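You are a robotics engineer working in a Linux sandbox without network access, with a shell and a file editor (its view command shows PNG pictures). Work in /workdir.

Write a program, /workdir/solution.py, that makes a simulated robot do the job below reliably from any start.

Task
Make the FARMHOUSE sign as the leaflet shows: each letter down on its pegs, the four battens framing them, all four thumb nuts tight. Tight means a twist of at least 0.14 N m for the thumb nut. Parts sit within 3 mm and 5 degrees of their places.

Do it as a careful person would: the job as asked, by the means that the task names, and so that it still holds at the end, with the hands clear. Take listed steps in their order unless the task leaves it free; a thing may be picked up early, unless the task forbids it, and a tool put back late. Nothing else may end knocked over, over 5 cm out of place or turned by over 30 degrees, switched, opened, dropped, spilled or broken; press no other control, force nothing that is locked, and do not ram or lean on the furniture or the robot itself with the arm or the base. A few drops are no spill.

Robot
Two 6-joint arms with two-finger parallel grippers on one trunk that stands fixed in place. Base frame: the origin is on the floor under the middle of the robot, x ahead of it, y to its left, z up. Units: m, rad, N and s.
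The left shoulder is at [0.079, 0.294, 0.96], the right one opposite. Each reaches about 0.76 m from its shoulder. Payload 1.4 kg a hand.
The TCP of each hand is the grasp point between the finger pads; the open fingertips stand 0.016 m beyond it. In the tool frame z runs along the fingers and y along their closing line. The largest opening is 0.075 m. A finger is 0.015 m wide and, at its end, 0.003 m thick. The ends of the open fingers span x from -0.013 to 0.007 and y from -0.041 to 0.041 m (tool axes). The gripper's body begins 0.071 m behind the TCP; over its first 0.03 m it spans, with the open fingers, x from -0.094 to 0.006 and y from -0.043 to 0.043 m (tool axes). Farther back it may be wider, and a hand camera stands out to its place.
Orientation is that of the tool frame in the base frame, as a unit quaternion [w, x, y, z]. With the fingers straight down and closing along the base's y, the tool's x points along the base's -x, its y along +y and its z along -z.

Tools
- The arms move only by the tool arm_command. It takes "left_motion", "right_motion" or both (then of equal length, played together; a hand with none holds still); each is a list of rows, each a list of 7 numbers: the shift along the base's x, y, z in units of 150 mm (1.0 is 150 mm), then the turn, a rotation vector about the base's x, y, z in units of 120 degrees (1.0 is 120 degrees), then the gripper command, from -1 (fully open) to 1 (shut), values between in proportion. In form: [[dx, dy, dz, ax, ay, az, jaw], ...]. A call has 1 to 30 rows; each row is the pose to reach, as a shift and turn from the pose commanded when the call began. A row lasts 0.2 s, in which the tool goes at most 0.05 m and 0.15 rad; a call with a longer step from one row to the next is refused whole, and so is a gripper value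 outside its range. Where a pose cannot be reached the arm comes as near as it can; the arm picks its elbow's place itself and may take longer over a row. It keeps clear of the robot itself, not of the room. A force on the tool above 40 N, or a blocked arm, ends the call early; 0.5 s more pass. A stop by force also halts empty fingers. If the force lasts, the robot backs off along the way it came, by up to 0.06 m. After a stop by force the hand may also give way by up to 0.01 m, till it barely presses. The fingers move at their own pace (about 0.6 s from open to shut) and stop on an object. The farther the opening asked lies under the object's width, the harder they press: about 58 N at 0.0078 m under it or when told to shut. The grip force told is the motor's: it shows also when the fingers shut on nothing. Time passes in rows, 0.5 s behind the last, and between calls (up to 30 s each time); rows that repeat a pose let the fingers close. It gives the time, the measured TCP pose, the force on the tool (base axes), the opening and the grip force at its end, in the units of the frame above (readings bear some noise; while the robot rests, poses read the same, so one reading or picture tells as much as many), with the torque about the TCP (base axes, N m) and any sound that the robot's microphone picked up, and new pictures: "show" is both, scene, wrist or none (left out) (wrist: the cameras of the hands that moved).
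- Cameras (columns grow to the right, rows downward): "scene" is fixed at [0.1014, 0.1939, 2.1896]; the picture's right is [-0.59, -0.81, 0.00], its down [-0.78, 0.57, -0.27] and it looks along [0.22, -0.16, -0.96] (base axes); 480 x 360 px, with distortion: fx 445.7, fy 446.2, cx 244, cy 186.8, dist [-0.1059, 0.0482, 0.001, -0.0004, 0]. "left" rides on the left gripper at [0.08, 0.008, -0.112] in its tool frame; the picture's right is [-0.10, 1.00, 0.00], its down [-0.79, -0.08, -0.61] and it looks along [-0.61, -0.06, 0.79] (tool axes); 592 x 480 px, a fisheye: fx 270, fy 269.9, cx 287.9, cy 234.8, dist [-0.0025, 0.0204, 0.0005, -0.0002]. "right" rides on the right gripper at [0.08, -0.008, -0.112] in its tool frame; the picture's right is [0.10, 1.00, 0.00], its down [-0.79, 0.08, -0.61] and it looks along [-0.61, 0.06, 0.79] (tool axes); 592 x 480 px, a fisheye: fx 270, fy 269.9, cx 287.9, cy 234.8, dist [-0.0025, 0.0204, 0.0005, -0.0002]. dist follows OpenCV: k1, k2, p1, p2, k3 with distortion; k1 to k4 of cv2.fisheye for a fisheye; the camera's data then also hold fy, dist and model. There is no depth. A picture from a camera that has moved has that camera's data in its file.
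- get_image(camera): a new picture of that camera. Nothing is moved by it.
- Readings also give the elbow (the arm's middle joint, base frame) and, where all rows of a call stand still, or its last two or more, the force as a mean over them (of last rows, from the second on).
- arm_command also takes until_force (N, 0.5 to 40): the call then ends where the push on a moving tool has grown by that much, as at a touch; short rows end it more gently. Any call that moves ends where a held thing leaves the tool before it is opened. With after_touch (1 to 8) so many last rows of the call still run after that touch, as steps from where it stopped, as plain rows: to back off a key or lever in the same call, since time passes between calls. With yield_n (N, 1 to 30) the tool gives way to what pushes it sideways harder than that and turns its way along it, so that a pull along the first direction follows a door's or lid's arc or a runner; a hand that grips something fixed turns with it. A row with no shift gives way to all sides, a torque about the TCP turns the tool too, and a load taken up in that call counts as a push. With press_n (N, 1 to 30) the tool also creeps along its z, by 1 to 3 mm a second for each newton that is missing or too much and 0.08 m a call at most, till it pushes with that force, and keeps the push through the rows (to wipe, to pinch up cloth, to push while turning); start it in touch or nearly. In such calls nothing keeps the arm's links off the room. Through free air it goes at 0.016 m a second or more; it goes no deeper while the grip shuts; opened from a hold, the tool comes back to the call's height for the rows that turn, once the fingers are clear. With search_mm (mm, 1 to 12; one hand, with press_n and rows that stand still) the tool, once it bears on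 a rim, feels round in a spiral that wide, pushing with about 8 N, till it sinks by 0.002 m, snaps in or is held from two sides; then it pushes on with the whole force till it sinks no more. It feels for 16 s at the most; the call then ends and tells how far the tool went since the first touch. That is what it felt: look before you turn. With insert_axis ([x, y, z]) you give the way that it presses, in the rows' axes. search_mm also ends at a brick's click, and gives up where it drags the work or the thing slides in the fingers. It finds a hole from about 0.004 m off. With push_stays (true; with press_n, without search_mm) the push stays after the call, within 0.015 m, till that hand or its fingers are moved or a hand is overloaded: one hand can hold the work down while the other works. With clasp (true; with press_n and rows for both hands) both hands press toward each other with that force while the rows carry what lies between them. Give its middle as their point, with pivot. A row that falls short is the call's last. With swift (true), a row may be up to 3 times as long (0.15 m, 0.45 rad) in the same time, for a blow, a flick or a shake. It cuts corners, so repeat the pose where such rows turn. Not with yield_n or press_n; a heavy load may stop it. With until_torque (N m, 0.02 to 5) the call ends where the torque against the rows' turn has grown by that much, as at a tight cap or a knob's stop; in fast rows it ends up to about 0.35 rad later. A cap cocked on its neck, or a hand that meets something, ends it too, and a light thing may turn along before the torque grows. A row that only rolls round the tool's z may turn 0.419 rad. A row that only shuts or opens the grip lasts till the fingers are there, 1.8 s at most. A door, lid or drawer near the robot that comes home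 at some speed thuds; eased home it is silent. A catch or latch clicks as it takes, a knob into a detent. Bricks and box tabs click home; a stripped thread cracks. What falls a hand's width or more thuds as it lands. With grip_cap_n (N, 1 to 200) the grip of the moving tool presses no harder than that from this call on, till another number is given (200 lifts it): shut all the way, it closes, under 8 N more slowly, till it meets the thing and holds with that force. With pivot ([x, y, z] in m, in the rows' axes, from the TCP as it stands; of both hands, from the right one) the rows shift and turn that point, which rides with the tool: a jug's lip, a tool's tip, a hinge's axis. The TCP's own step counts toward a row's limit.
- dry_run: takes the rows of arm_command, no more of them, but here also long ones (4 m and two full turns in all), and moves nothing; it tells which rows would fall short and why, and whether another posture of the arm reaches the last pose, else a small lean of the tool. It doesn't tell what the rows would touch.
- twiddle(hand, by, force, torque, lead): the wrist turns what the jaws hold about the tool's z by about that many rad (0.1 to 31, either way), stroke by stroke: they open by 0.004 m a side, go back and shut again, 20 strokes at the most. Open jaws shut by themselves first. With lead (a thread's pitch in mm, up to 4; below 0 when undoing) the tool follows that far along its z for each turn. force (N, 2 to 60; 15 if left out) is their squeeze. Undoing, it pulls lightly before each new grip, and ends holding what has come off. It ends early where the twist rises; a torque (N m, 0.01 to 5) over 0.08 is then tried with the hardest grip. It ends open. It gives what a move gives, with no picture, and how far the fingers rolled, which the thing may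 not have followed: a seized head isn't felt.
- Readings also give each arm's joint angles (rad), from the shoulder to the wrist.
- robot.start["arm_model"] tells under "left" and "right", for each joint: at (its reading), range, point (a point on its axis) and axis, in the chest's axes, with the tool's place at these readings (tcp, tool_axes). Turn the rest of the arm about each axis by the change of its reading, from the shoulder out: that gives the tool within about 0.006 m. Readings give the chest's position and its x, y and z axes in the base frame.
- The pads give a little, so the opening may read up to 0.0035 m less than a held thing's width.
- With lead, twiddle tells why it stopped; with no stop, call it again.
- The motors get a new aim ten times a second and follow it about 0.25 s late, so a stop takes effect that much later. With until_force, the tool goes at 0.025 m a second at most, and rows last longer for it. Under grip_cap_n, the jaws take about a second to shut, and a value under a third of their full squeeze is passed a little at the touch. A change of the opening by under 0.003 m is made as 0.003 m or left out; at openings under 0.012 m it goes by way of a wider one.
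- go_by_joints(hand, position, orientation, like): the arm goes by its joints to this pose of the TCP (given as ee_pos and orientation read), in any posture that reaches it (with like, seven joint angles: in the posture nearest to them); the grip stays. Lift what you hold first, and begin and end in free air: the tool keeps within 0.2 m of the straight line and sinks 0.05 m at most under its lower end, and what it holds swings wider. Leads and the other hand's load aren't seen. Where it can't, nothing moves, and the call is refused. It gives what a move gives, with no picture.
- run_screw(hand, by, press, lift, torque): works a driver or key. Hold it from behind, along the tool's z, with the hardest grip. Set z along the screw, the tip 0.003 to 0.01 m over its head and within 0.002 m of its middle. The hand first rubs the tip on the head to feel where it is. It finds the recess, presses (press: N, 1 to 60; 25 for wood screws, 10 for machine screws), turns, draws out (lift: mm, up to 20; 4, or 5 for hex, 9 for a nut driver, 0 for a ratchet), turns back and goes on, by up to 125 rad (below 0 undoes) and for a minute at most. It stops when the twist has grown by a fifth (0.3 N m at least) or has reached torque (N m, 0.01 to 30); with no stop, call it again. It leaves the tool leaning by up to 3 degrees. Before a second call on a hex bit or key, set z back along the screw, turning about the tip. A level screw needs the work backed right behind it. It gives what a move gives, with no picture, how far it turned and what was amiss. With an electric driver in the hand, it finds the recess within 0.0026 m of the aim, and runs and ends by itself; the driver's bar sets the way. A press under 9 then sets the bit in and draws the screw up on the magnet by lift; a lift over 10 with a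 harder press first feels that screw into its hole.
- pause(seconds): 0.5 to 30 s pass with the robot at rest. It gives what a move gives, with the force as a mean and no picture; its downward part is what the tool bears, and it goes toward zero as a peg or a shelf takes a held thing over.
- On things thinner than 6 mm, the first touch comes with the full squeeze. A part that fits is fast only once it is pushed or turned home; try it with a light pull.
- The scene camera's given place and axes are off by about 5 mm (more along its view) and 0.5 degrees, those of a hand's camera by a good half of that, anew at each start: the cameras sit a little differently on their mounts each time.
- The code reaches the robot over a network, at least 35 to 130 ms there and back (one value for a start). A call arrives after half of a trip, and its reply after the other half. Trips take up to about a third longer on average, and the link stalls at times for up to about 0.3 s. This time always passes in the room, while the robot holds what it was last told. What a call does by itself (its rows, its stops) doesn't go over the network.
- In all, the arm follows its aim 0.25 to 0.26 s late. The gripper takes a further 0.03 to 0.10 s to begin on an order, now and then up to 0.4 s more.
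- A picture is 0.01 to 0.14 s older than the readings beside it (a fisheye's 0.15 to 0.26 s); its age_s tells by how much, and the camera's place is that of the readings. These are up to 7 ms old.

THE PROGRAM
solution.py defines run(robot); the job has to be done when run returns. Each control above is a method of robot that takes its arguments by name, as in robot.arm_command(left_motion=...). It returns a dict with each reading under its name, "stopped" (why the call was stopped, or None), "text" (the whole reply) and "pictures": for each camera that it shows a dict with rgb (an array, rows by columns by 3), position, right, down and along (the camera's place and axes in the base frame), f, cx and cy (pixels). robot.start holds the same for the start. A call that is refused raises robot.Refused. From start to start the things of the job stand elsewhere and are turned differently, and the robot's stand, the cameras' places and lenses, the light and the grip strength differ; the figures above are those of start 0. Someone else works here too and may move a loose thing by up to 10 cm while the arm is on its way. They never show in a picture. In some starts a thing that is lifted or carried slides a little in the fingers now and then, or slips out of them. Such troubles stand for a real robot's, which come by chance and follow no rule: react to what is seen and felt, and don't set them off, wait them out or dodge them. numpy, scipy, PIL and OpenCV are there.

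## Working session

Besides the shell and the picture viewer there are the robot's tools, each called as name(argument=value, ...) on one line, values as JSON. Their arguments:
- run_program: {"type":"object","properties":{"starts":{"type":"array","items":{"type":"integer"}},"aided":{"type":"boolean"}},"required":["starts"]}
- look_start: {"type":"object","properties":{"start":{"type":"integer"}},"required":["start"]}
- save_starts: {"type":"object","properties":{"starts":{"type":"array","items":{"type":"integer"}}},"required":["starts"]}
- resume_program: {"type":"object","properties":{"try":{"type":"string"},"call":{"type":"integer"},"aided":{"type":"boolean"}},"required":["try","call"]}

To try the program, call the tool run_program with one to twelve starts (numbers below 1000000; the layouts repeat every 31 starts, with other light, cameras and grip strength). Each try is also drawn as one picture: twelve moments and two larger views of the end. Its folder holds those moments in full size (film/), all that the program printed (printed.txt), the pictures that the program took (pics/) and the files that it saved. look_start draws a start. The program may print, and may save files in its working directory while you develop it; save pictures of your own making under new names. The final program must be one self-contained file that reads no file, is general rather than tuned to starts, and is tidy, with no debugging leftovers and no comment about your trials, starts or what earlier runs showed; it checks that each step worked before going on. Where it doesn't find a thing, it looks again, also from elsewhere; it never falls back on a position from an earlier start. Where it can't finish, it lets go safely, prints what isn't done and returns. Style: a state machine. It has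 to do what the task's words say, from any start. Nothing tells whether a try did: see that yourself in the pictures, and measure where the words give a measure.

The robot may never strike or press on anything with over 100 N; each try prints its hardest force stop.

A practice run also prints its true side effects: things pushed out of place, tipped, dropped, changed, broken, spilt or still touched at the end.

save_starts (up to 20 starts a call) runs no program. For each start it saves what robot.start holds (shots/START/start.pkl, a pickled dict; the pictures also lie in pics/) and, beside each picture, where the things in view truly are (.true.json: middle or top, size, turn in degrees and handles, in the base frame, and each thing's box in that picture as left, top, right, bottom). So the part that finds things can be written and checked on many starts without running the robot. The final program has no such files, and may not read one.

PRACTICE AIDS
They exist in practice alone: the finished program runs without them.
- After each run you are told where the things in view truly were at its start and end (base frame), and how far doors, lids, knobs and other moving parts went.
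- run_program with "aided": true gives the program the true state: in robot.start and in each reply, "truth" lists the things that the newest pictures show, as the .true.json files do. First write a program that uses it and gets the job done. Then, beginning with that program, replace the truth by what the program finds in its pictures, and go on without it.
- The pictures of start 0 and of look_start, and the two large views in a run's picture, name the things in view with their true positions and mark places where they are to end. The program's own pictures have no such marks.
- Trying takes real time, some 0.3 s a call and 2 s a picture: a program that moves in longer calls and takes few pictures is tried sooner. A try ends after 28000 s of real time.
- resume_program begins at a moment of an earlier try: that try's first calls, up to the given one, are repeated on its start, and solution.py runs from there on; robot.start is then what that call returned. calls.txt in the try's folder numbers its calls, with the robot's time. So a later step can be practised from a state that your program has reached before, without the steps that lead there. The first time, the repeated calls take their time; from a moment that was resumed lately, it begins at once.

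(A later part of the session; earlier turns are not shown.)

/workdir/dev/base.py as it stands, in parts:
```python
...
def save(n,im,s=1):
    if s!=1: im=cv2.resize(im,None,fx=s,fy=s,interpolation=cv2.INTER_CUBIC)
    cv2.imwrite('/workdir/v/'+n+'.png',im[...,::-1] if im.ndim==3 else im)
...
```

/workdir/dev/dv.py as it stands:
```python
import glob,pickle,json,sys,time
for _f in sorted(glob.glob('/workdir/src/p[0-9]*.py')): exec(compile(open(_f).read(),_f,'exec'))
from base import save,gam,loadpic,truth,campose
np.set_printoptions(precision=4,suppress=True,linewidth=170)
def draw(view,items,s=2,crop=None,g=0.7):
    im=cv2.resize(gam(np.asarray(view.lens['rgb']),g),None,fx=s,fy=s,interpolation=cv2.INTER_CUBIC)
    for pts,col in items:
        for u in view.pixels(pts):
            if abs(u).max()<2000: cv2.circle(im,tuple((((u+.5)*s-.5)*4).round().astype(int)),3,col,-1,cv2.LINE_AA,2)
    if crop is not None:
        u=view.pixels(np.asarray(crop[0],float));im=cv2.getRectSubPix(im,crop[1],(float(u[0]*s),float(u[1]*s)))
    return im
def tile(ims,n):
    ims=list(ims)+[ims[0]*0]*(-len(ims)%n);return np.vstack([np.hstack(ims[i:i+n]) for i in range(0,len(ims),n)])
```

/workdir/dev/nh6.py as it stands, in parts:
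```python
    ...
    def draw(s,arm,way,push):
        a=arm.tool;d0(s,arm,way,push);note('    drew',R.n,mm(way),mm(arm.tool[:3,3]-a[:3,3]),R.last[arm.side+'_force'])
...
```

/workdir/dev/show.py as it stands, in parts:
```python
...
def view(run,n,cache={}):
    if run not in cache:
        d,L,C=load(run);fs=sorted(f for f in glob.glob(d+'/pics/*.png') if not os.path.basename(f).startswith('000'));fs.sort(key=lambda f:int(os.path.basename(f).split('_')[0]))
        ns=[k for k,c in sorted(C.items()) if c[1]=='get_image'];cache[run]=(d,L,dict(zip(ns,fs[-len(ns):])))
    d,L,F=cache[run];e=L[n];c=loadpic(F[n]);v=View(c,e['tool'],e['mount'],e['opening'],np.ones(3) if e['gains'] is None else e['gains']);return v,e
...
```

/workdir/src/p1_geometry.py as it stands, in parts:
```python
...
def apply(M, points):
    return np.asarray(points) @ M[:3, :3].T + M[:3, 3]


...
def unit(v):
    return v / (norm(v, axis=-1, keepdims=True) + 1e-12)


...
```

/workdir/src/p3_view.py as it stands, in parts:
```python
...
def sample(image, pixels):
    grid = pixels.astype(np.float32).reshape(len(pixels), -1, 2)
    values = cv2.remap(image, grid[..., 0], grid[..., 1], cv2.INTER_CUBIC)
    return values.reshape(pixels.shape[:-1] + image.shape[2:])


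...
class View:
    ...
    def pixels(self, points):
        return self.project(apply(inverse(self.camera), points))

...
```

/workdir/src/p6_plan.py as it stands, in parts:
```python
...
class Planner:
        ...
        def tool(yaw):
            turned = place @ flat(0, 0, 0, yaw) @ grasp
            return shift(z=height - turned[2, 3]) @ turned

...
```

```bash
cd /workdir; cat src/p4*.py; cat dev/tb2.py dev/tb3.py
```

```text
# ---------------------------------------------------------------- finding the parts

CELL = 2 * MM
LYING = np.array([8 * MM, 8 * MM, 8 * MM, 0.25, 0.25, 0.25])
LYING_LONG = np.array([8 * MM, 8 * MM, 3 * MM, 0.1, 0.008, 0.05])
TEMPLATES = {}


def ramp(value, low, high):
    return np.clip((value - low) / (high - low), 0, 1)


def level_grid(view, z, around, reach):
    """The picture from above on a grid of CELL, with its axes and where it is in sight."""
    steps = np.arange(-round(reach / CELL) * 2, round(reach / CELL) * 2) * CELL / 2
    rgb, seen = view.from_above(around[0] + steps, around[1] + steps, z)
    size = (len(steps) // 2,) * 2
    seen = cv2.resize(seen.astype(np.float32), size, interpolation=cv2.INTER_AREA) > 0.9
    steps = steps[::2] + CELL / 4
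    return np.maximum(cv2.resize(rgb, size, interpolation=cv2.INTER_AREA), 0), seen, around[0] + steps, around[1] + steps


def templates(shape):
    """The inward directions along a shape's top outline, at every turn."""
    if shape.name not in TEMPLATES:
        edges = np.vstack([edges_along(at_height(loop, 0), TIN, 1.0, 0.0) for loop in shape.loops])
        half = int(shape.radius / CELL) + 2
        TEMPLATES[shape.name] = []
        for yaw in np.arange(0, 180 if shape.symmetric else 360, 10) * DEG:
            turned = moved(edges, flat(0, 0, 0, yaw))
            cells = np.rint(turned[:, :2] / CELL).astype(int) + half
            image = np.zeros((2 * half + 1, 2 * half + 1, 2), np.float32)
            np.add.at(image, (cells[:, 1], cells[:, 0]), np.c_[-turned[:, 4], turned[:, 3]] / len(edges))
            TEMPLATES[shape.name].append((yaw, image))
    return TEMPLATES[shape.name]


def peaks(score, count, apart, least):
    score = score.copy()
    for _ in range(count):
        _, best, _, (column, row) = cv2.minMaxLoc(score)
        if best < least:
            return
        yield row, column
        cv2.circle(score, (column, row), apart, 0, -1)


def fit_lying(view, shape, pose, solids=()):
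    """Fits a part that lies about level at a pose, or leans over an edge there."""
    pixel = norm(view.eye - pose[:3, 3]) / view.lens["f"]
    wide = float(np.clip(4 * MM / pixel, 4, 9))
    reaches = (wide, wide * 0.7, 3, 2, 2)
    best = view.fit(shape.edges, pose, LYING_LONG if shape is LONG else LYING, reaches, solids)
    if 0.4 < best.share < 0.88 and shape is not LONG:
        for angle in np.arange(0, 360, 60) * DEG:
            leaning = pose @ small([0, 0, 0, 0.3 * np.cos(angle), 0.3 * np.sin(angle), 0])
            fit = view.fit(shape.edges, pose, LYING, reaches, solids, start=leaning)
            if fit.count > best.count + 2:
                best = fit
    return best


def find_letters(view, names, mat, around, reach, tries=2):
    """Yields (name, fit) for what looks like one of these letters, lying face up."""
    top = mat + LETTER_HEIGHT * MM - 2 * MM
    rgb, seen, xs, ys = level_grid(view, top, around, reach)
    r, g, b = cv2.split(rgb + 10)
    tin = ramp(b / g, 0.88, 1.0) * ramp(r / g, 0.82, 0.94) * ramp(r / g, 1.45, 1.25) * ramp(b, 35, 70) * seen
    image = cv2.GaussianBlur(np.log(b) + 0.5 * tin.astype(np.float32), (0, 0), 0.8)
    slope = np.dstack([cv2.Sobel(image, -1, 1, 0), cv2.Sobel(image, -1, 0, 1)]) / 8
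    slope *= cv2.erode(seen.astype(np.uint8), np.ones((3, 3)))[..., None] / (norm(slope, axis=2, keepdims=True) + 0.05)
    likely = cv2.blur(tin, (21, 21)) > 0.12
    if not likely.any():
        return
    left, upper, width, height = cv2.boundingRect(likely.astype(np.uint8))
    for name in names:
        shape = LETTERS[name]
        half = len(templates(shape)[0][1]) // 2
        window = np.pad(slope, ((half, half), (half, half), (0, 0)))[upper:upper + height + 2 * half,
                                                                    left:left + width + 2 * half]
        scores = np.array([cv2.matchTemplate(window, image, cv2.TM_CCORR) for _, image in templates(shape)])
        scores *= likely[upper:upper + height, left:left + width]
        for row, column in peaks(scores.max(0), tries, 12, 0.28):
            yaw = templates(shape)[scores[:, row, column].argmax()][0]
            pose = flat(xs[left + column], ys[upper + row], top - shape.height / 2, yaw)
            fit = fit_lying(view, shape, pose)
            if fit.share > 0.6 and fit.count > 0.45 * shape.size:
                yield name, fit


def find_battens(view, shape, mat, around, reach, yaws):
    """Yields fits for what looks like a batten of this shape, turned by one of the yaws."""
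    middle = mat + shape.height / 2
    rgb, seen, xs, ys = level_grid(view, middle, around, reach)
    r, g, _ = cv2.split(rgb + 5)
    orange = ((2 * ramp(r / g, 1.18, 1.34) - 1) * seen).astype(np.float32)
    if (orange > 0.5).sum() < 300:
        return
    length = round(2 * shape.outline[:, 0].max() / CELL)
    margin = length // 2
    orange = np.pad(orange, margin)
    centre = (len(orange) - 1) / 2

    def total(image, along, across):
        return cv2.boxFilter(image, -1, (along, across), normalize=False, borderType=cv2.BORDER_CONSTANT)

    best, best_yaw = np.zeros_like(orange), np.zeros_like(orange)
    for yaw in yaws:
        spin = cv2.getRotationMatrix2D((centre, centre), yaw / DEG, 1)
        turned = cv2.warpAffine(orange, spin, orange.shape)
        caps = total(turned, length + 24, 7) - total(turned, length + 6, 7)
        sides = total(turned, length, 29) - total(turned, length, 23)
        score = (total(turned, length - 4, 7) - 2 * caps - 0.5 * sides) / 7
        score = cv2.warpAffine(score, spin, orange.shape, flags=cv2.WARP_INVERSE_MAP)
        best_yaw[score > best] = yaw
        best = np.maximum(best, score)
    for _ in range(3):
        _, score, _, (column, row) = cv2.minMaxLoc(best)
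        if score < (100 if shape is SHORT else 170):
            return
        pose = flat(xs[0] + (column - margin) * CELL, ys[0] + (row - margin) * CELL, middle, best_yaw[row, column])
        span = 2 * margin * pose[:2, 0]
        cv2.line(best, np.int32([column, row] - span), np.int32([column, row] + span), 0, 25)
        fit = max((fit_lying(view, shape, pose @ shift(slide * MM)) for slide in (0, -6, 6)), key=lambda f: f.count)
        if fit.share > 0.75 and hole_contrast(view, shape, fit.pose) > (0.3 if shape is LONG else 0.2):
            yield fit
        elif shape is LONG and fit.share > 0.4:
            near_end = view.fit(shape.close_edges, fit.pose, LYING, (3, 2, 2)).pose
            fits = [view.fit(shape.close_edges, pose, LYING, (6, 4, 2, 2)) for pose in lengthwise(near_end)]
            yield max((Fit(fit.pose, fit.share, fit.count // 4) for fit in fits if hole_contrast(view, shape, fit.pose) > 0.6),
                      key=lambda fit: fit.share, default=Fit(near_end))


def hole_contrast(view, shape, pose, unseen=0.0):
    """How much the colour where a batten's hole should be differs from all around it."""
    contrasts = []
    for x, y in shape.holes / MM:
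        spots = apply(pose, at_height([(x, y)] + arc(x, y, 6, 0, 360, 8)[:-1], shape.lap_top) * MM)
        if view.shows(spots).all():
            colours = np.log(np.maximum(sample(view.rgb, view.pixels(spots)[:, None])[:, 0], 0) + 10)
            contrasts.append(norm(colours[1:] - colours[0], axis=1).min())
    return max(contrasts, default=unseen)


def lengthwise(pose):
    """Poses along a batten's length: its long edges agree anywhere, only its ends and holes tell."""
    return [pose @ shift(slide * MM) for slide in sorted(range(-42, 43, 6), key=abs)]


def fit_nut(view, pose, solids=(), reaches=(8, 5, 3, 2, 2)):
    """Fits a nut that lies about as at a pose."""
    rolls = 0.15 if 20 * DEG < tilt_of(pose) < 160 * DEG else 0.01
    level = frame(at=pose[:3, 3])
    turned = inverse(level) @ pose
    fit = view.fit(lambda eye: moved(NUT.edges(eye @ turned[:3, :3]), turned), level,
                   [7 * MM, 7 * MM, 1.8 * MM, 0.02, 0.02, rolls], reaches, solids)
    fit.pose = fit.pose @ turned
    return fit


def fit_nut_nearby(view, pose, solids=()):
    """Fits a nut at a pose or at the darkest round spot near it; its top may shine, so also above that spot."""
    centre = pose[:3, 3]
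    ahead = unit(view.eye - centre)
    right = unit(np.cross(UP, ahead) + 1e-9)
    steps, above = np.arange(-34, 35) * MM, np.cross(ahead, right)
    points = centre + steps[:, None] * right + steps[:, None, None] * above
    radii = np.hypot(*np.mgrid[-15:16, -15:16])
    around, within = np.abs(radii - 14) < 1.5, radii < 9.5
    score = cv2.matchTemplate(np.log(np.maximum(sample(view.level, view.pixels(points)), 15)),
                              np.float32(around / around.sum() - within / within.sum()), cv2.TM_CCORR)
    column, row = cv2.minMaxLoc(score)[3]
    spots = points[row + 15, column + 15] + np.outer([0, 3 * MM, 6 * MM], above)
    spots += (spots - view.eye) * (centre[2] - spots[:, 2:]) / (spots - view.eye)[:, 2:]
    return max((fit_nut(view, frame(pose[:3, :3], at), solids, (6, 4, 3, 2, 2)) for at in (centre, *spots)),
               key=lambda fit: fit.closeness)


def fit_nut_all_ways(view, centre, solids=()):
    """Fits a nut near a point in each of the ways in which it can lie."""
    centre = fit_nut_nearby(view, frame(at=centre), solids).pose[:3, 3]
    return [fit_nut(view, frame(turn(UP * yaw) @ turn([0, tilt, 0]), centre), solids, (5, 3, 2, 2))
            for tilt in NUT.TILTS for yaw in ([0] if tilt in (0, np.pi) else np.arange(0, 360, 20) * DEG)]


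def nut_likeness(view, fit):
    """How well a fit explains a nut: its outline is close, and each of its faces is evenly shaded."""
    rings = [view.pixels(apply(fit.pose, ring * MM)) for ring in NUT.rings]
    corner = np.vstack(rings).min(0) - 3
    columns, rows = (np.vstack(rings).max(0) + 3 - corner).astype(int)
    grid = np.dstack(np.meshgrid(np.arange(columns), np.arange(rows)))
    shade = np.log(np.maximum(sample(view.rgb, grid + corner).mean(2), 0) + 15)
    faces = [rings[:1], rings[1:2]] + [rings[index:index + 2] for index in range(1, 5)] + [rings[5:]]
    labels = np.zeros((rows, columns), np.uint8)
    for label, face in list(enumerate(faces, 1))[::1 if apply(inverse(fit.pose), view.eye)[2] > 0 else -1]:
        cv2.fillConvexPoly(labels, cv2.convexHull(np.int32((np.vstack(face) - corner) * 16)), label, shift=4)
    inner = cv2.erode(labels, np.ones((7, 7))) > 0
    terms = (labels[inner][:, None] == np.arange(1, 8))[:, :, None] * np.c_[grid[inner], np.ones(inner.sum())][:, None]
    terms = terms.reshape(-1, 21)
    rest = shade[inner] - terms @ np.linalg.lstsq(terms, shade[inner], rcond=None)[0]
    return fit.closeness - 0.3 * np.log(np.sqrt(np.sum(rest ** 2) / (inner.sum() + 1)) + 0.01)


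def find_nuts(view, mat, around, reach):
    """Yields fits for round black things of a nut's size."""
    rgb, seen, xs, ys = level_grid(view, mat + 6 * MM, around, reach)
    r, g, b = cv2.split(rgb + 5)
    ground = ((b < 0.95 * g) & (r < 1.3 * g) & (g > 60) & seen).astype(np.float32)
    ground_near = cv2.blur(ground, (25, 25))
    level = cv2.blur(g * ground, (25, 25)) / (ground_near + 1e-3)
    dark = (np.maximum(r, g) < np.where((r > 0.93 * g) & (b > 0.86 * g), 0.8, 0.55) * level) & seen & (ground_near > 0.3)
    dark = cv2.morphologyEx(dark.astype(np.uint8), cv2.MORPH_OPEN, cv2.getStructuringElement(cv2.MORPH_ELLIPSE, (7, 7)))
    _, _, stats, centres = cv2.connectedComponentsWithStats(dark)
    for (*_, area), (column, row) in zip(stats[1:], centres[1:]):
        if 50 < area < 330:
            pose = resting(NUT, shift(xs[0] + column * CELL, ys[0] + row * CELL, mat + 6 * MM), view.eye)
            fit = fit_nut(view, pose)
            if 0.35 < fit.share < 0.8:
                fit = max(fit_nut_all_ways(view, pose[:3, 3]), key=lambda fit: fit.share)
            if fit.share > 0.6 and fit.count > 20:
                yield fit


def fit_board(view, doubt, reaches, solids=(), landmarks=()):
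    """Fits the tool's pose to the board and to (shape, pose) landmarks on it.

    The doubt is the covariance of that pose in the tool's axes.
    """
    def edges(eye):
        return np.vstack([board_edges(eye), post_edges(PEGS, PEG_RADIUS, 4 * MM, 11 * MM, BRASS, eye),
                          post_edges(STUDS, STUD_RADIUS, 3 * MM, 26 * MM, ANY, eye)])

    rows = [view.visible_edges(edges, np.eye(4), solids)]
    for shape, pose in landmarks:
        others = [solid for solid in solids if solid[1] is not pose]
        rows.append(moved(view.visible_edges(shape.edges, pose, others)[::2], pose))
    fit = view.align(moved(np.vstack(rows), inverse(view.tool)), inverse(view.mount), np.linalg.inv(doubt), reaches)
    fit.pose = view.tool @ inverse(view.mount @ fit.pose)
    return fit


def find_board(view, height):
    """The board's pose from its dark shape on the mat and its print, or None; the view is in the base frame."""
    cell = 4 * MM
    along, across = np.arange(-0.6, 0.6, cell), np.arange(-0.3, 0.3, cell)
    middle = np.array([view.eye[0] + 0.15, 0])
    width, length = round(BOARD_WIDTH * MM / cell), round(BOARD_LENGTH * MM / cell)
    rgb, seen = view.from_above(middle[0] + across, middle[1] + along, height)
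    r, g, _ = cv2.split(np.maximum(rgb, 1))
    dark = (ramp(g / np.percentile(g[seen], 70), 0.75, 0.5) * ramp(r / g, 1.9, 1.6) - 0.5) * seen
    maps = np.dstack([dark, ramp(r / g, 1.1, 1.0) * ramp(g, 40, 70) * seen]).astype(np.float32)
    yaws, scores = np.arange(-12, 13, 2) * DEG, []
    for yaw in yaws:
        spin = cv2.getRotationMatrix2D((len(across) / 2, len(along) / 2), yaw / DEG, 1)
        turned = cv2.warpAffine(maps, spin, dark.shape[::-1])
        inner = cv2.boxFilter(turned, -1, (width, length), normalize=False)
        ring = cv2.boxFilter(turned, -1, (width + 8, length + 16), normalize=False) - inner
        scores.append(inner[..., 0] - inner[..., 1] + ring[..., 1] - ring[..., 0])
    scores = np.array(scores)
    loose = np.array([0.03, 0.03, 0.01, 0.04, 0.04, 0.1])
    for row, column in peaks(scores.max(0), 3, width // 2, 1):
        yaw = yaws[scores[:, row, column].argmax()]
        guess = flat(*(middle + turn(UP * yaw)[:2, :2] @ [across[column], along[row]]), height, yaw - np.pi / 2)
        for slide in (0, 12, -12, 24, -24, 36, -36, 48, -48, 60, -60):
            fit = view.fit(board_rim, guess @ shift(slide * MM), loose, (8, 8, 8, 5, 3))
            fit = view.fit(board_edges, fit.pose, loose, (8, 6, 4, 2, 2))
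            if fit.share > 0.8 and fit.count > 300:
                return fit.pose
    return None


def colour_gains(view):
    """Gains that give the mat beside the board its usual colour, or None."""
    spots = [(x, y) for x in np.arange(-0.3, 0.3, 0.01) for y in (-0.085, -0.078, 0.078)]
    spots = at_height(spots, MAT_Z)
    spots = spots[view.shows(spots)]
    if len(spots) < 30:
        return None
    colours = sample(view.rgb, view.pixels(spots)[:, None])[:, 0] + 1
    return np.array([0.8, 1, 0.89]) / np.median(colours / colours[:, 1:2], axis=0)


from show import *
from multiprocessing import Pool
D=np.diag(np.square([.001,.001,.0009,.0033,.0032,.0035]))
def one(run):
    d,L,C=load(run);out=[]
    for n,e in L.items():
        if e['state'] not in('align','engage','check','tighten') or n>780: continue
        v,_=view(run,n);so=[(SH[a],b) for a,b in e['solids']]
        lm=[(s,p) for s,p in so if s is not NUT and any(norm(p[:3,3]-q[:3,3])<1e-6 for q in PLACES[s])]
        F=[]
        for reaches in((8,5,3,2,2),(4,3,2,2),(2.5,2,2)):
            v.tool=e['model'];F.append(fit_board(v,4*D,reaches,so,lm))
        tip=lambda f:apply(f.pose,np.array([0.0,0,.025]))
        out.append((run[-3:],n,e['state'],e['fits'][0][0] if e['fits'] else '',[f.share for f in F],[f.count for f in F],[tip(f)-tip(F[0]) for f in F]))
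    return out
if __name__=='__main__':
    runs=[os.path.basename(d) for r in sys.argv[1:] for d in sorted(glob.glob('/workdir/runs/%s*'%r))]
    R=sum(Pool(2).map(one,runs),[]);pickle.dump(R,open('/tmp/tb2.pkl','wb'))
    S=np.array([r[4] for r in R]);print(len(R));print(np.percentile(S,[0,1,5,25,50],axis=0).round(2));print(np.percentile(S.max(1),[0,1,5,25,50]).round(2))
    for r in R:
        k=int(np.argmax(r[4]))
        if r[4][k]>r[4][0]+.03: print(*r[:4],np.round(r[4],2),r[5],mm(r[6][k]))
from show import *
def lmk(e):
    so=[(SH[a],b) for a,b in e['solids']]
    return so,[(s,p) for s,p in so if s is not NUT and any(norm(p[:3,3]-q[:3,3])<1e-6 for q in PLACES[s])]
def over(run,n,tool=None,s=3,size=(1000,900),at=(0.01,0,0.02)):
    v,e=view(run,n);so,lm=lmk(e)
    if tool is not None: v.tool=tool
    ed=lambda eye:np.vstack([board_edges(eye),post_edges(STUDS, STUD_RADIUS, 3 * MM, 26 * MM, ANY, eye),post_edges(PEGS, PEG_RADIUS, 4 * MM, 11 * MM, BRASS, eye)])
    it=[(v.visible_edges(ed,np.eye(4),so)[:,:3],(255,0,0))]
    for sh,p in lm: it.append((apply(p,v.visible_edges(sh.edges,p,[s for s in so if s[1] is not p])[::2,:3]),(255,255,0)))
    for name,p0,p in e['fits'][:1]:
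        if p is not None: p=v.tool@inverse(e['tool'])@p;it.append((apply(p,v.visible_edges(SH[name].close_edges,p)[:,:3]),(0,255,0)))
    im=draw(v,it,s,(apply(v.tool,np.array(at)),size));cv2.putText(im,run[-3:]+':'+str(n),(5,20),0,.7,(255,255,0),2);return im
if __name__=='__main__':
    ims=[over('033_start'+a.split(':')[0],int(a.split(':')[1])) for a in sys.argv[1:]]
    save('o',tile(ims,2))
```

```bash
cd /workdir/dev; cat show.py | head -60; cat > tb4.py <<'E'
from tb3 import *
ims=[]
for a in sys.argv[1:]:
    run,n='033_start'+a.split(':')[0],int(a.split(':')[1])
    v,e=view(run,n)
    ims.append(draw(v,[],3,(apply(v.tool,np.array((0.01,0,0.02))),(1000,900))))
save('o',tile(ims,2))
E
python3 tb4.py 113:361 118:410 102:370 116:313
```

```text
from dv import *
from harness import SH,mm
def load(run):
    d=sorted(glob.glob('/workdir/runs/'+run+'*'))[0];L,C=pickle.load(open(d+'/log.pkl','rb'));return d,{e['n']:e for e in L},{c[0]:c for c in C}
def view(run,n,cache={}):
    if run not in cache:
        d,L,C=load(run);fs=sorted(f for f in glob.glob(d+'/pics/*.png') if not os.path.basename(f).startswith('000'));fs.sort(key=lambda f:int(os.path.basename(f).split('_')[0]))
        ns=[k for k,c in sorted(C.items()) if c[1]=='get_image'];cache[run]=(d,L,dict(zip(ns,fs[-len(ns):])))
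    d,L,F=cache[run];e=L[n];c=loadpic(F[n]);v=View(c,e['tool'],e['mount'],e['opening'],np.ones(3) if e['gains'] is None else e['gains']);return v,e
import os
def overlay(run,n,s=3,size=(480,400),at=(0,0,0.0),dots=True,g=0.7):
    v,e=view(run,n);it=[]
    for name,p0,p in e['fits'][-1:] if dots==1 else e['fits'] if dots else []:
        sh=SH[name];P=p if p is not None else p0
        ed=v.visible_edges(sh.close_edges,P);it.append((apply(P,ed[:,:3]),(0,255,0) if p is not None else (255,0,0)))
    im=draw(v,it,s,(apply(v.tool,np.array(at)),size) if size else None,g);cv2.putText(im,str(n),(5,20),0,.7,(255,255,0),2);return im
if __name__=='__main__':
    ims=[];s=3;size=(480,400);dots=1;run=None;at=(0,0,0.);cols=4;g=.7
    for a in sys.argv[1:]:
        if '=' in a: exec(a)
        elif '_' in a: run=a
        else: ims.append(overlay(run,int(a),s,size,at,dots,g))
    save('o',tile(ims,min(cols,len(ims))))
```

View /workdir/v/o.png

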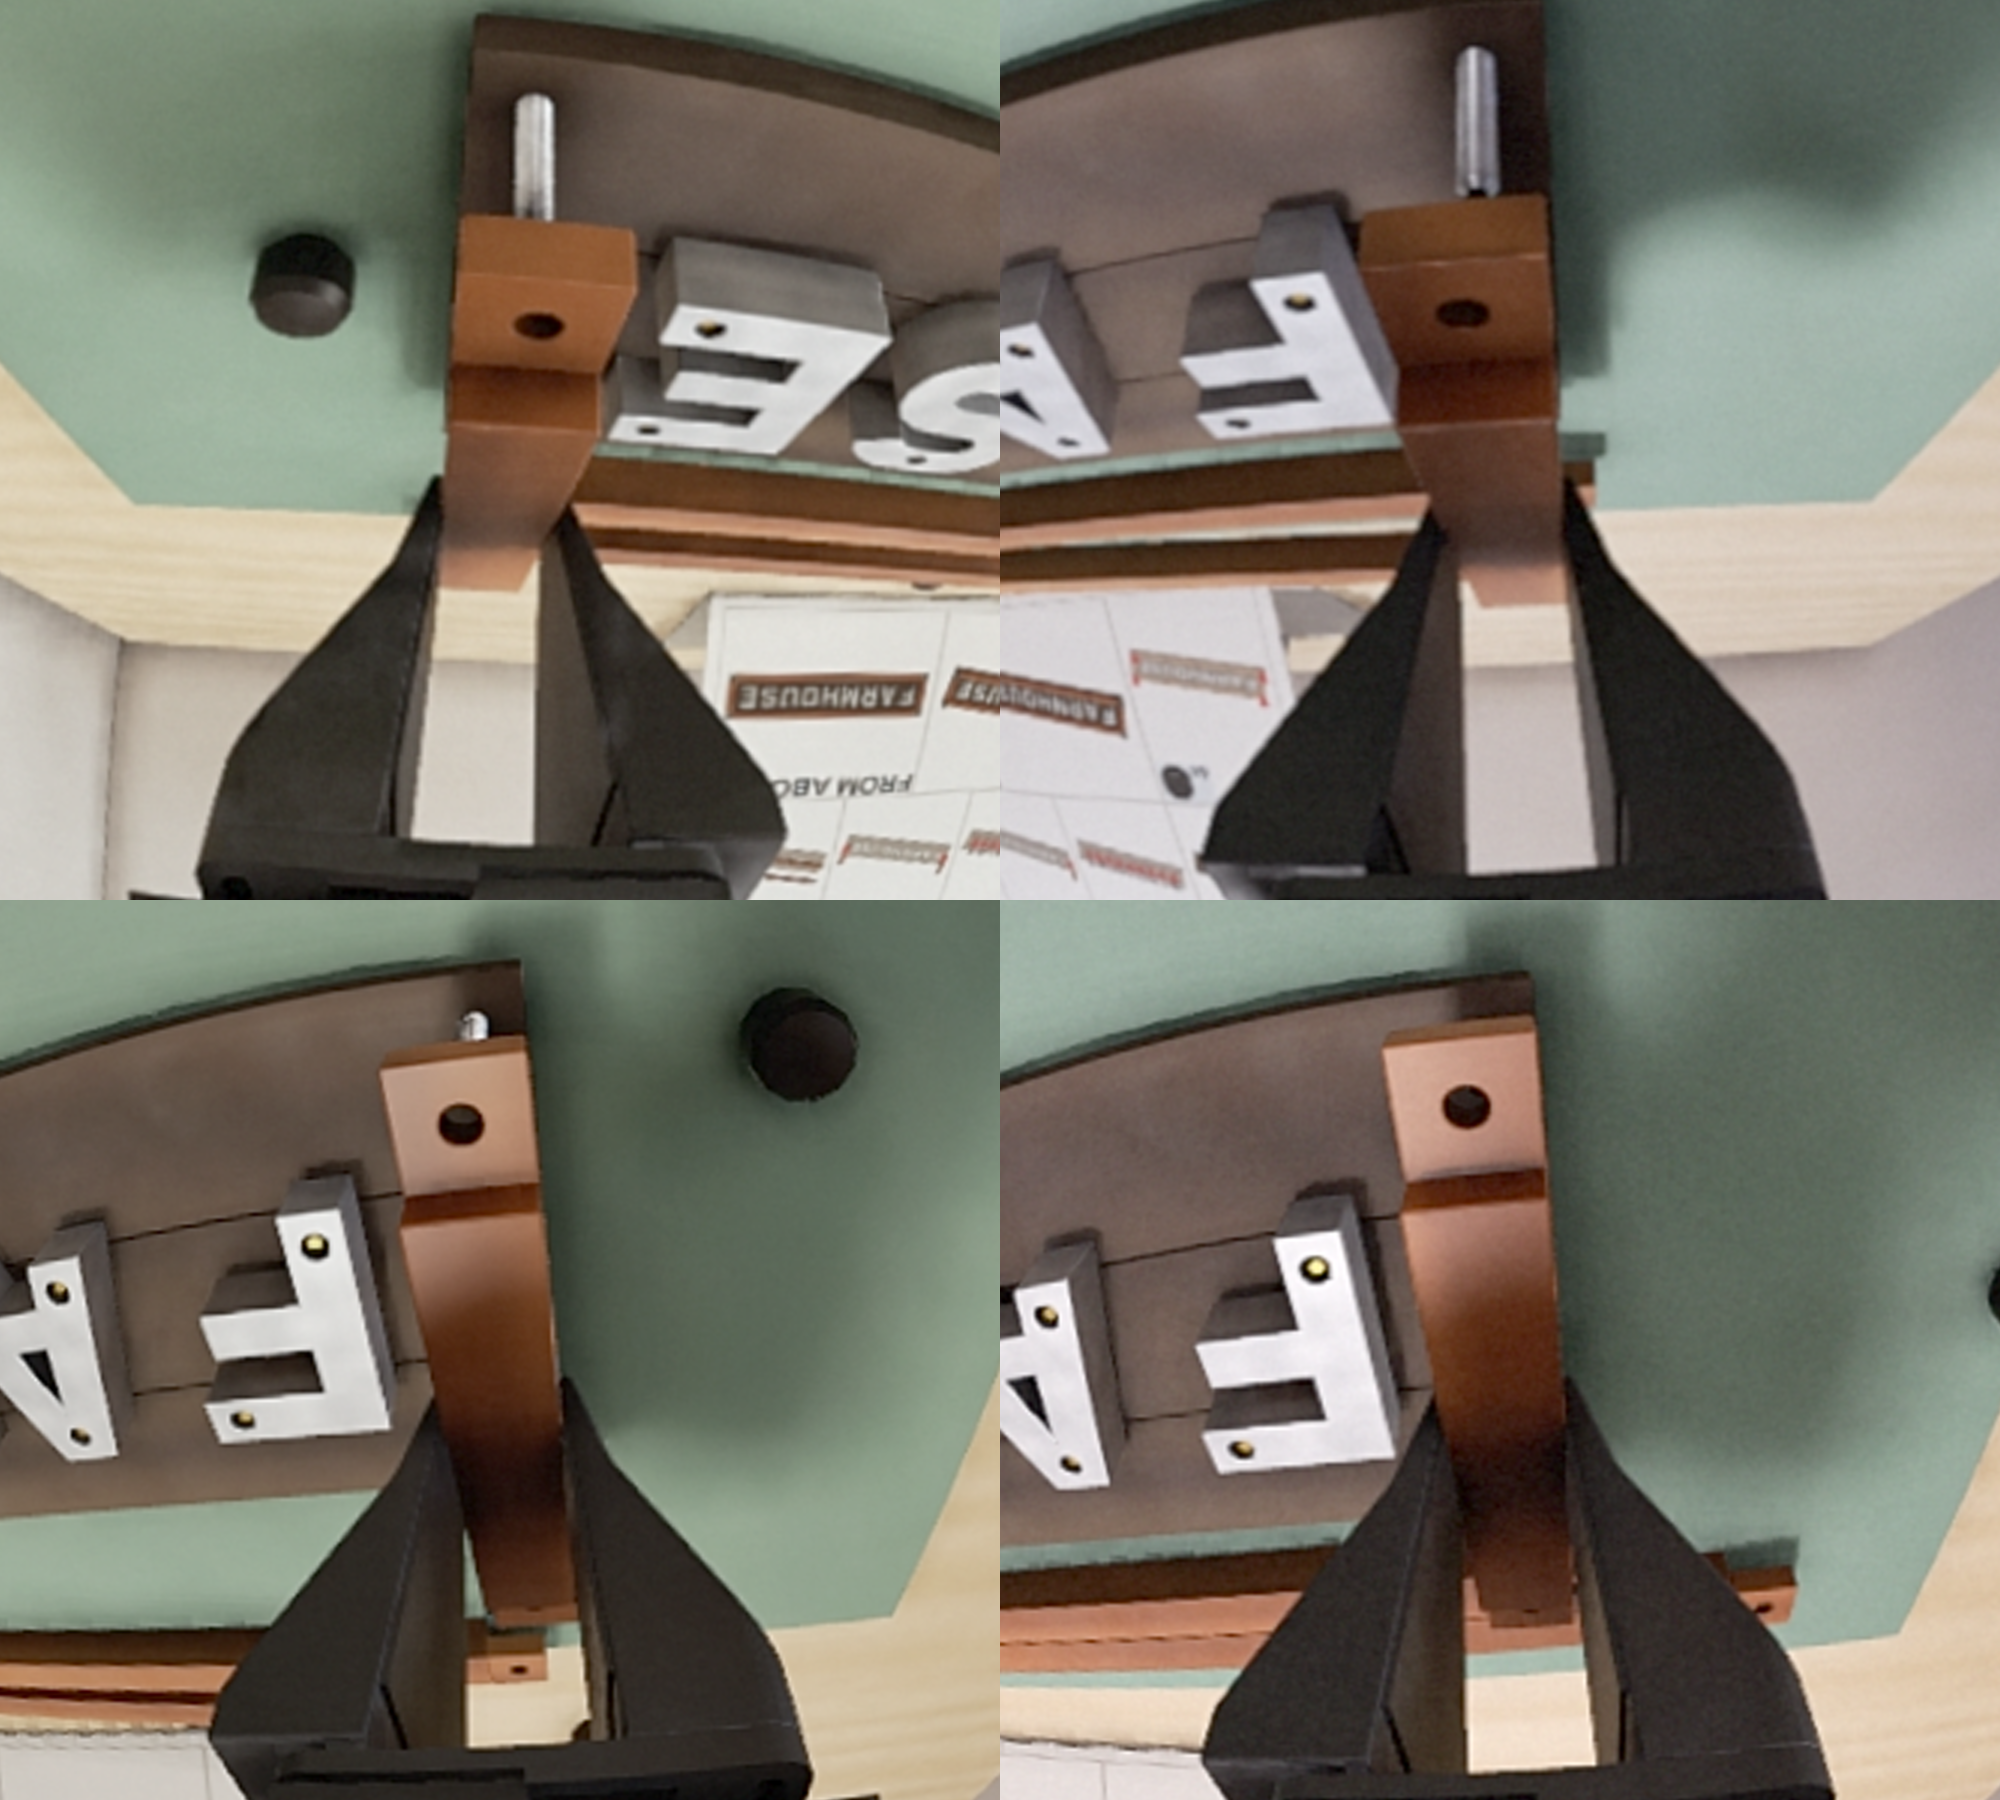

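```bash
cd /workdir/dev; cat > tb5.py <<'E'
from tb3 import *
for a in sys.argv[1:]:
    run,n='033_start'+a.split(':')[0],int(a.split(':')[1])
    v,e=view(run,n)
    u=np.sign(v.tool[0,3])*np.linspace(.235,.275,9)
    P=np.c_[u,np.full(9,-.067),np.full(9,MAT_Z)]
    px=v.pixels(P);al=unit(v.pixels(P+[1e-4,0,0])-px);ac=np.c_[-al[:,1],al[:,0]]
    top=((v.pixels(P*[1,1,0])-px)*ac).sum(1).mean()
    st=np.arange(-22,10,1.)
    col=sample(v.rgb,px[:,None]+st[None,:,None]*ac[:,None]).mean(0)
    print(a,'top at',top.round(1))
    print('s',' '.join('%4d'%s for s in st))
    for k in range(3): print('rgb'[k],' '.join('%4d'%c for c in col[:,k]))
    print('c',' '.join('%4d'%c for c in 2*(col[:,1]-1.25*col[:,0])))
E
python3 tb5.py 113:361 118:410 102:370 116:313 99:369
```

```text
113:361 top at -12.6
s  -22  -21  -20  -19  -18  -17  -16  -15  -14  -13  -12  -11  -10   -9   -8   -7   -6   -5   -4   -3   -2   -1    0    1    2    3    4    5    6    7    8    9
r   77   77   77   78   79   79   75   61   42   33   31   31   31   30   29   28   27   26   24   27   35   38   44   61   81   91   95   97   99  101  103  105
g   63   63   63   64   65   65   62   50   33   25   24   24   23   23   22   21   20   19   20   28   42   48   58   78  101  114  119  123  125  128  131  133
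b   55   55   54   55   55   55   53   41   24   16   16   16   16   16   15   14   14   13   14   21   34   39   47   67   89  101  105  108  110  112  115  117
c  -66  -66  -66  -67  -67  -67  -63  -53  -41  -34  -31  -30  -30  -30  -29  -28  -28  -25  -19  -11   -4    2    5    3    0    0    1    2    2    2    2    2
118:410 top at -11.7
s  -22  -21  -20  -19  -18  -17  -16  -15  -14  -13  -12  -11  -10   -9   -8   -7   -6   -5   -4   -3   -2   -1    0    1    2    3    4    5    6    7    8    9
r   88   87   86   85   84   79   65   43   25   18   17   17   16   15   15   14   13   13   17   22   23   30   53   80   95   99  101  102  103  104  105  107
g   75   74   73   72   71   68   55   34   18   13   12   13   12   12   11   10   11   14   22   30   34   44   71  104  122  128  131  132  133  134  135  138
b   63   62   62   61   61   58   46   27   12    7    7    8    8    7    7    7    7   10   18   25   28   36   61   91  107  113  115  116  117  118  119  121
c  -69  -69  -69  -68  -66  -62  -52  -38  -26  -20  -18  -16  -15  -14  -14  -13  -10   -5    0    4    9   12   10    7    6    7    7    8    8    8    8    8
102:370 top at -3.0
s  -22  -21  -20  -19  -18  -17  -16  -15  -14  -13  -12  -11  -10   -9   -8   -7   -6   -5   -4   -3   -2   -1    0    1    2    3    4    5    6    7    8    9
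r   70   70   71   72   73   73   74   75   76   77   77   75   74   73   73   65   40   22   19   27   31   30   42   65   79   83   85   87   89   91   93   95
g   58   58   59   60   60   60   61   62   63   63   63   62   61   60   60   54   31   15   16   29   39   41   56   82  100  105  108  111  114  116  119  121
b   50   51   51   51   52   52   53   53   54   54   53   52   51   51   51   46   23    8   10   23   33   33   46   72   88   93   95   97  100  102  104  106
c  -59  -59  -60  -61  -62  -62  -63  -64  -65  -66  -66  -65  -64  -64  -62  -56  -40  -25  -15   -7    0    6    6    2    1    2    3    4    4    4    4    4
116:313 top at -3.2
s  -22  -21  -20  -19  -18  -17  -16  -15  -14  -13  -12  -11  -10   -9   -8   -7   -6   -5   -4   -3   -2   -1    0    1    2    3    4    5    6    7    8    9
r   76   76   77   77   78   79   80   81   82   82   81   80   78   77   76   66   41   20   18   25   29   28   36   64   86   91   92   94   96   98  100  102
g   60   61   62   63   64   66   67   68   69   68   67   66   64   63   63   56   32   13   16   28   37   38   50   83  109  116  118  121  124  127  130  132
b   51   53   53   54   56   58   58   59   60   60   58   57   56   55   55   47   25    8   11   23   31   32   42   73   98  103  104  106  110  112  114  116
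c  -69  -68  -67  -66  -66  -66  -66  -67  -68  -69  -68  -67  -66  -65  -63  -55  -38  -23  -13   -5    0    6    9    5    3    5    7    7    7    7    8    8
99:369 top at -3.6
s  -22  -21  -20  -19  -18  -17  -16  -15  -14  -13  -12  -11  -10   -9   -8   -7   -6   -5   -4   -3   -2   -1    0    1    2    3    4    5    6    7    8    9
r   88   86   87   88   89   91   94   95   96   96   95   93   92   92   89   75   45   23   17   20   22   23   35   68   97  107  109  110  112  114  116  118
g   73   72   73   74   75   77   80   81   82   82   81   79   78   78   76   63   37   18   17   23   30   35   51   90  123  137  141  143  146  148  151  153
b   64   62   63   64   65   67   69   71   72   71   70   68   67   67   65   54   29   12   11   17   24   28   43   78  109  120  123  125  127  130  132  134
c  -73  -71  -71  -72  -73  -74  -75  -75  -76  -76  -76  -75  -75  -74  -72  -60  -38  -19   -9   -2    4   12   15    8    4    7    9   10   10   10   10    9
```

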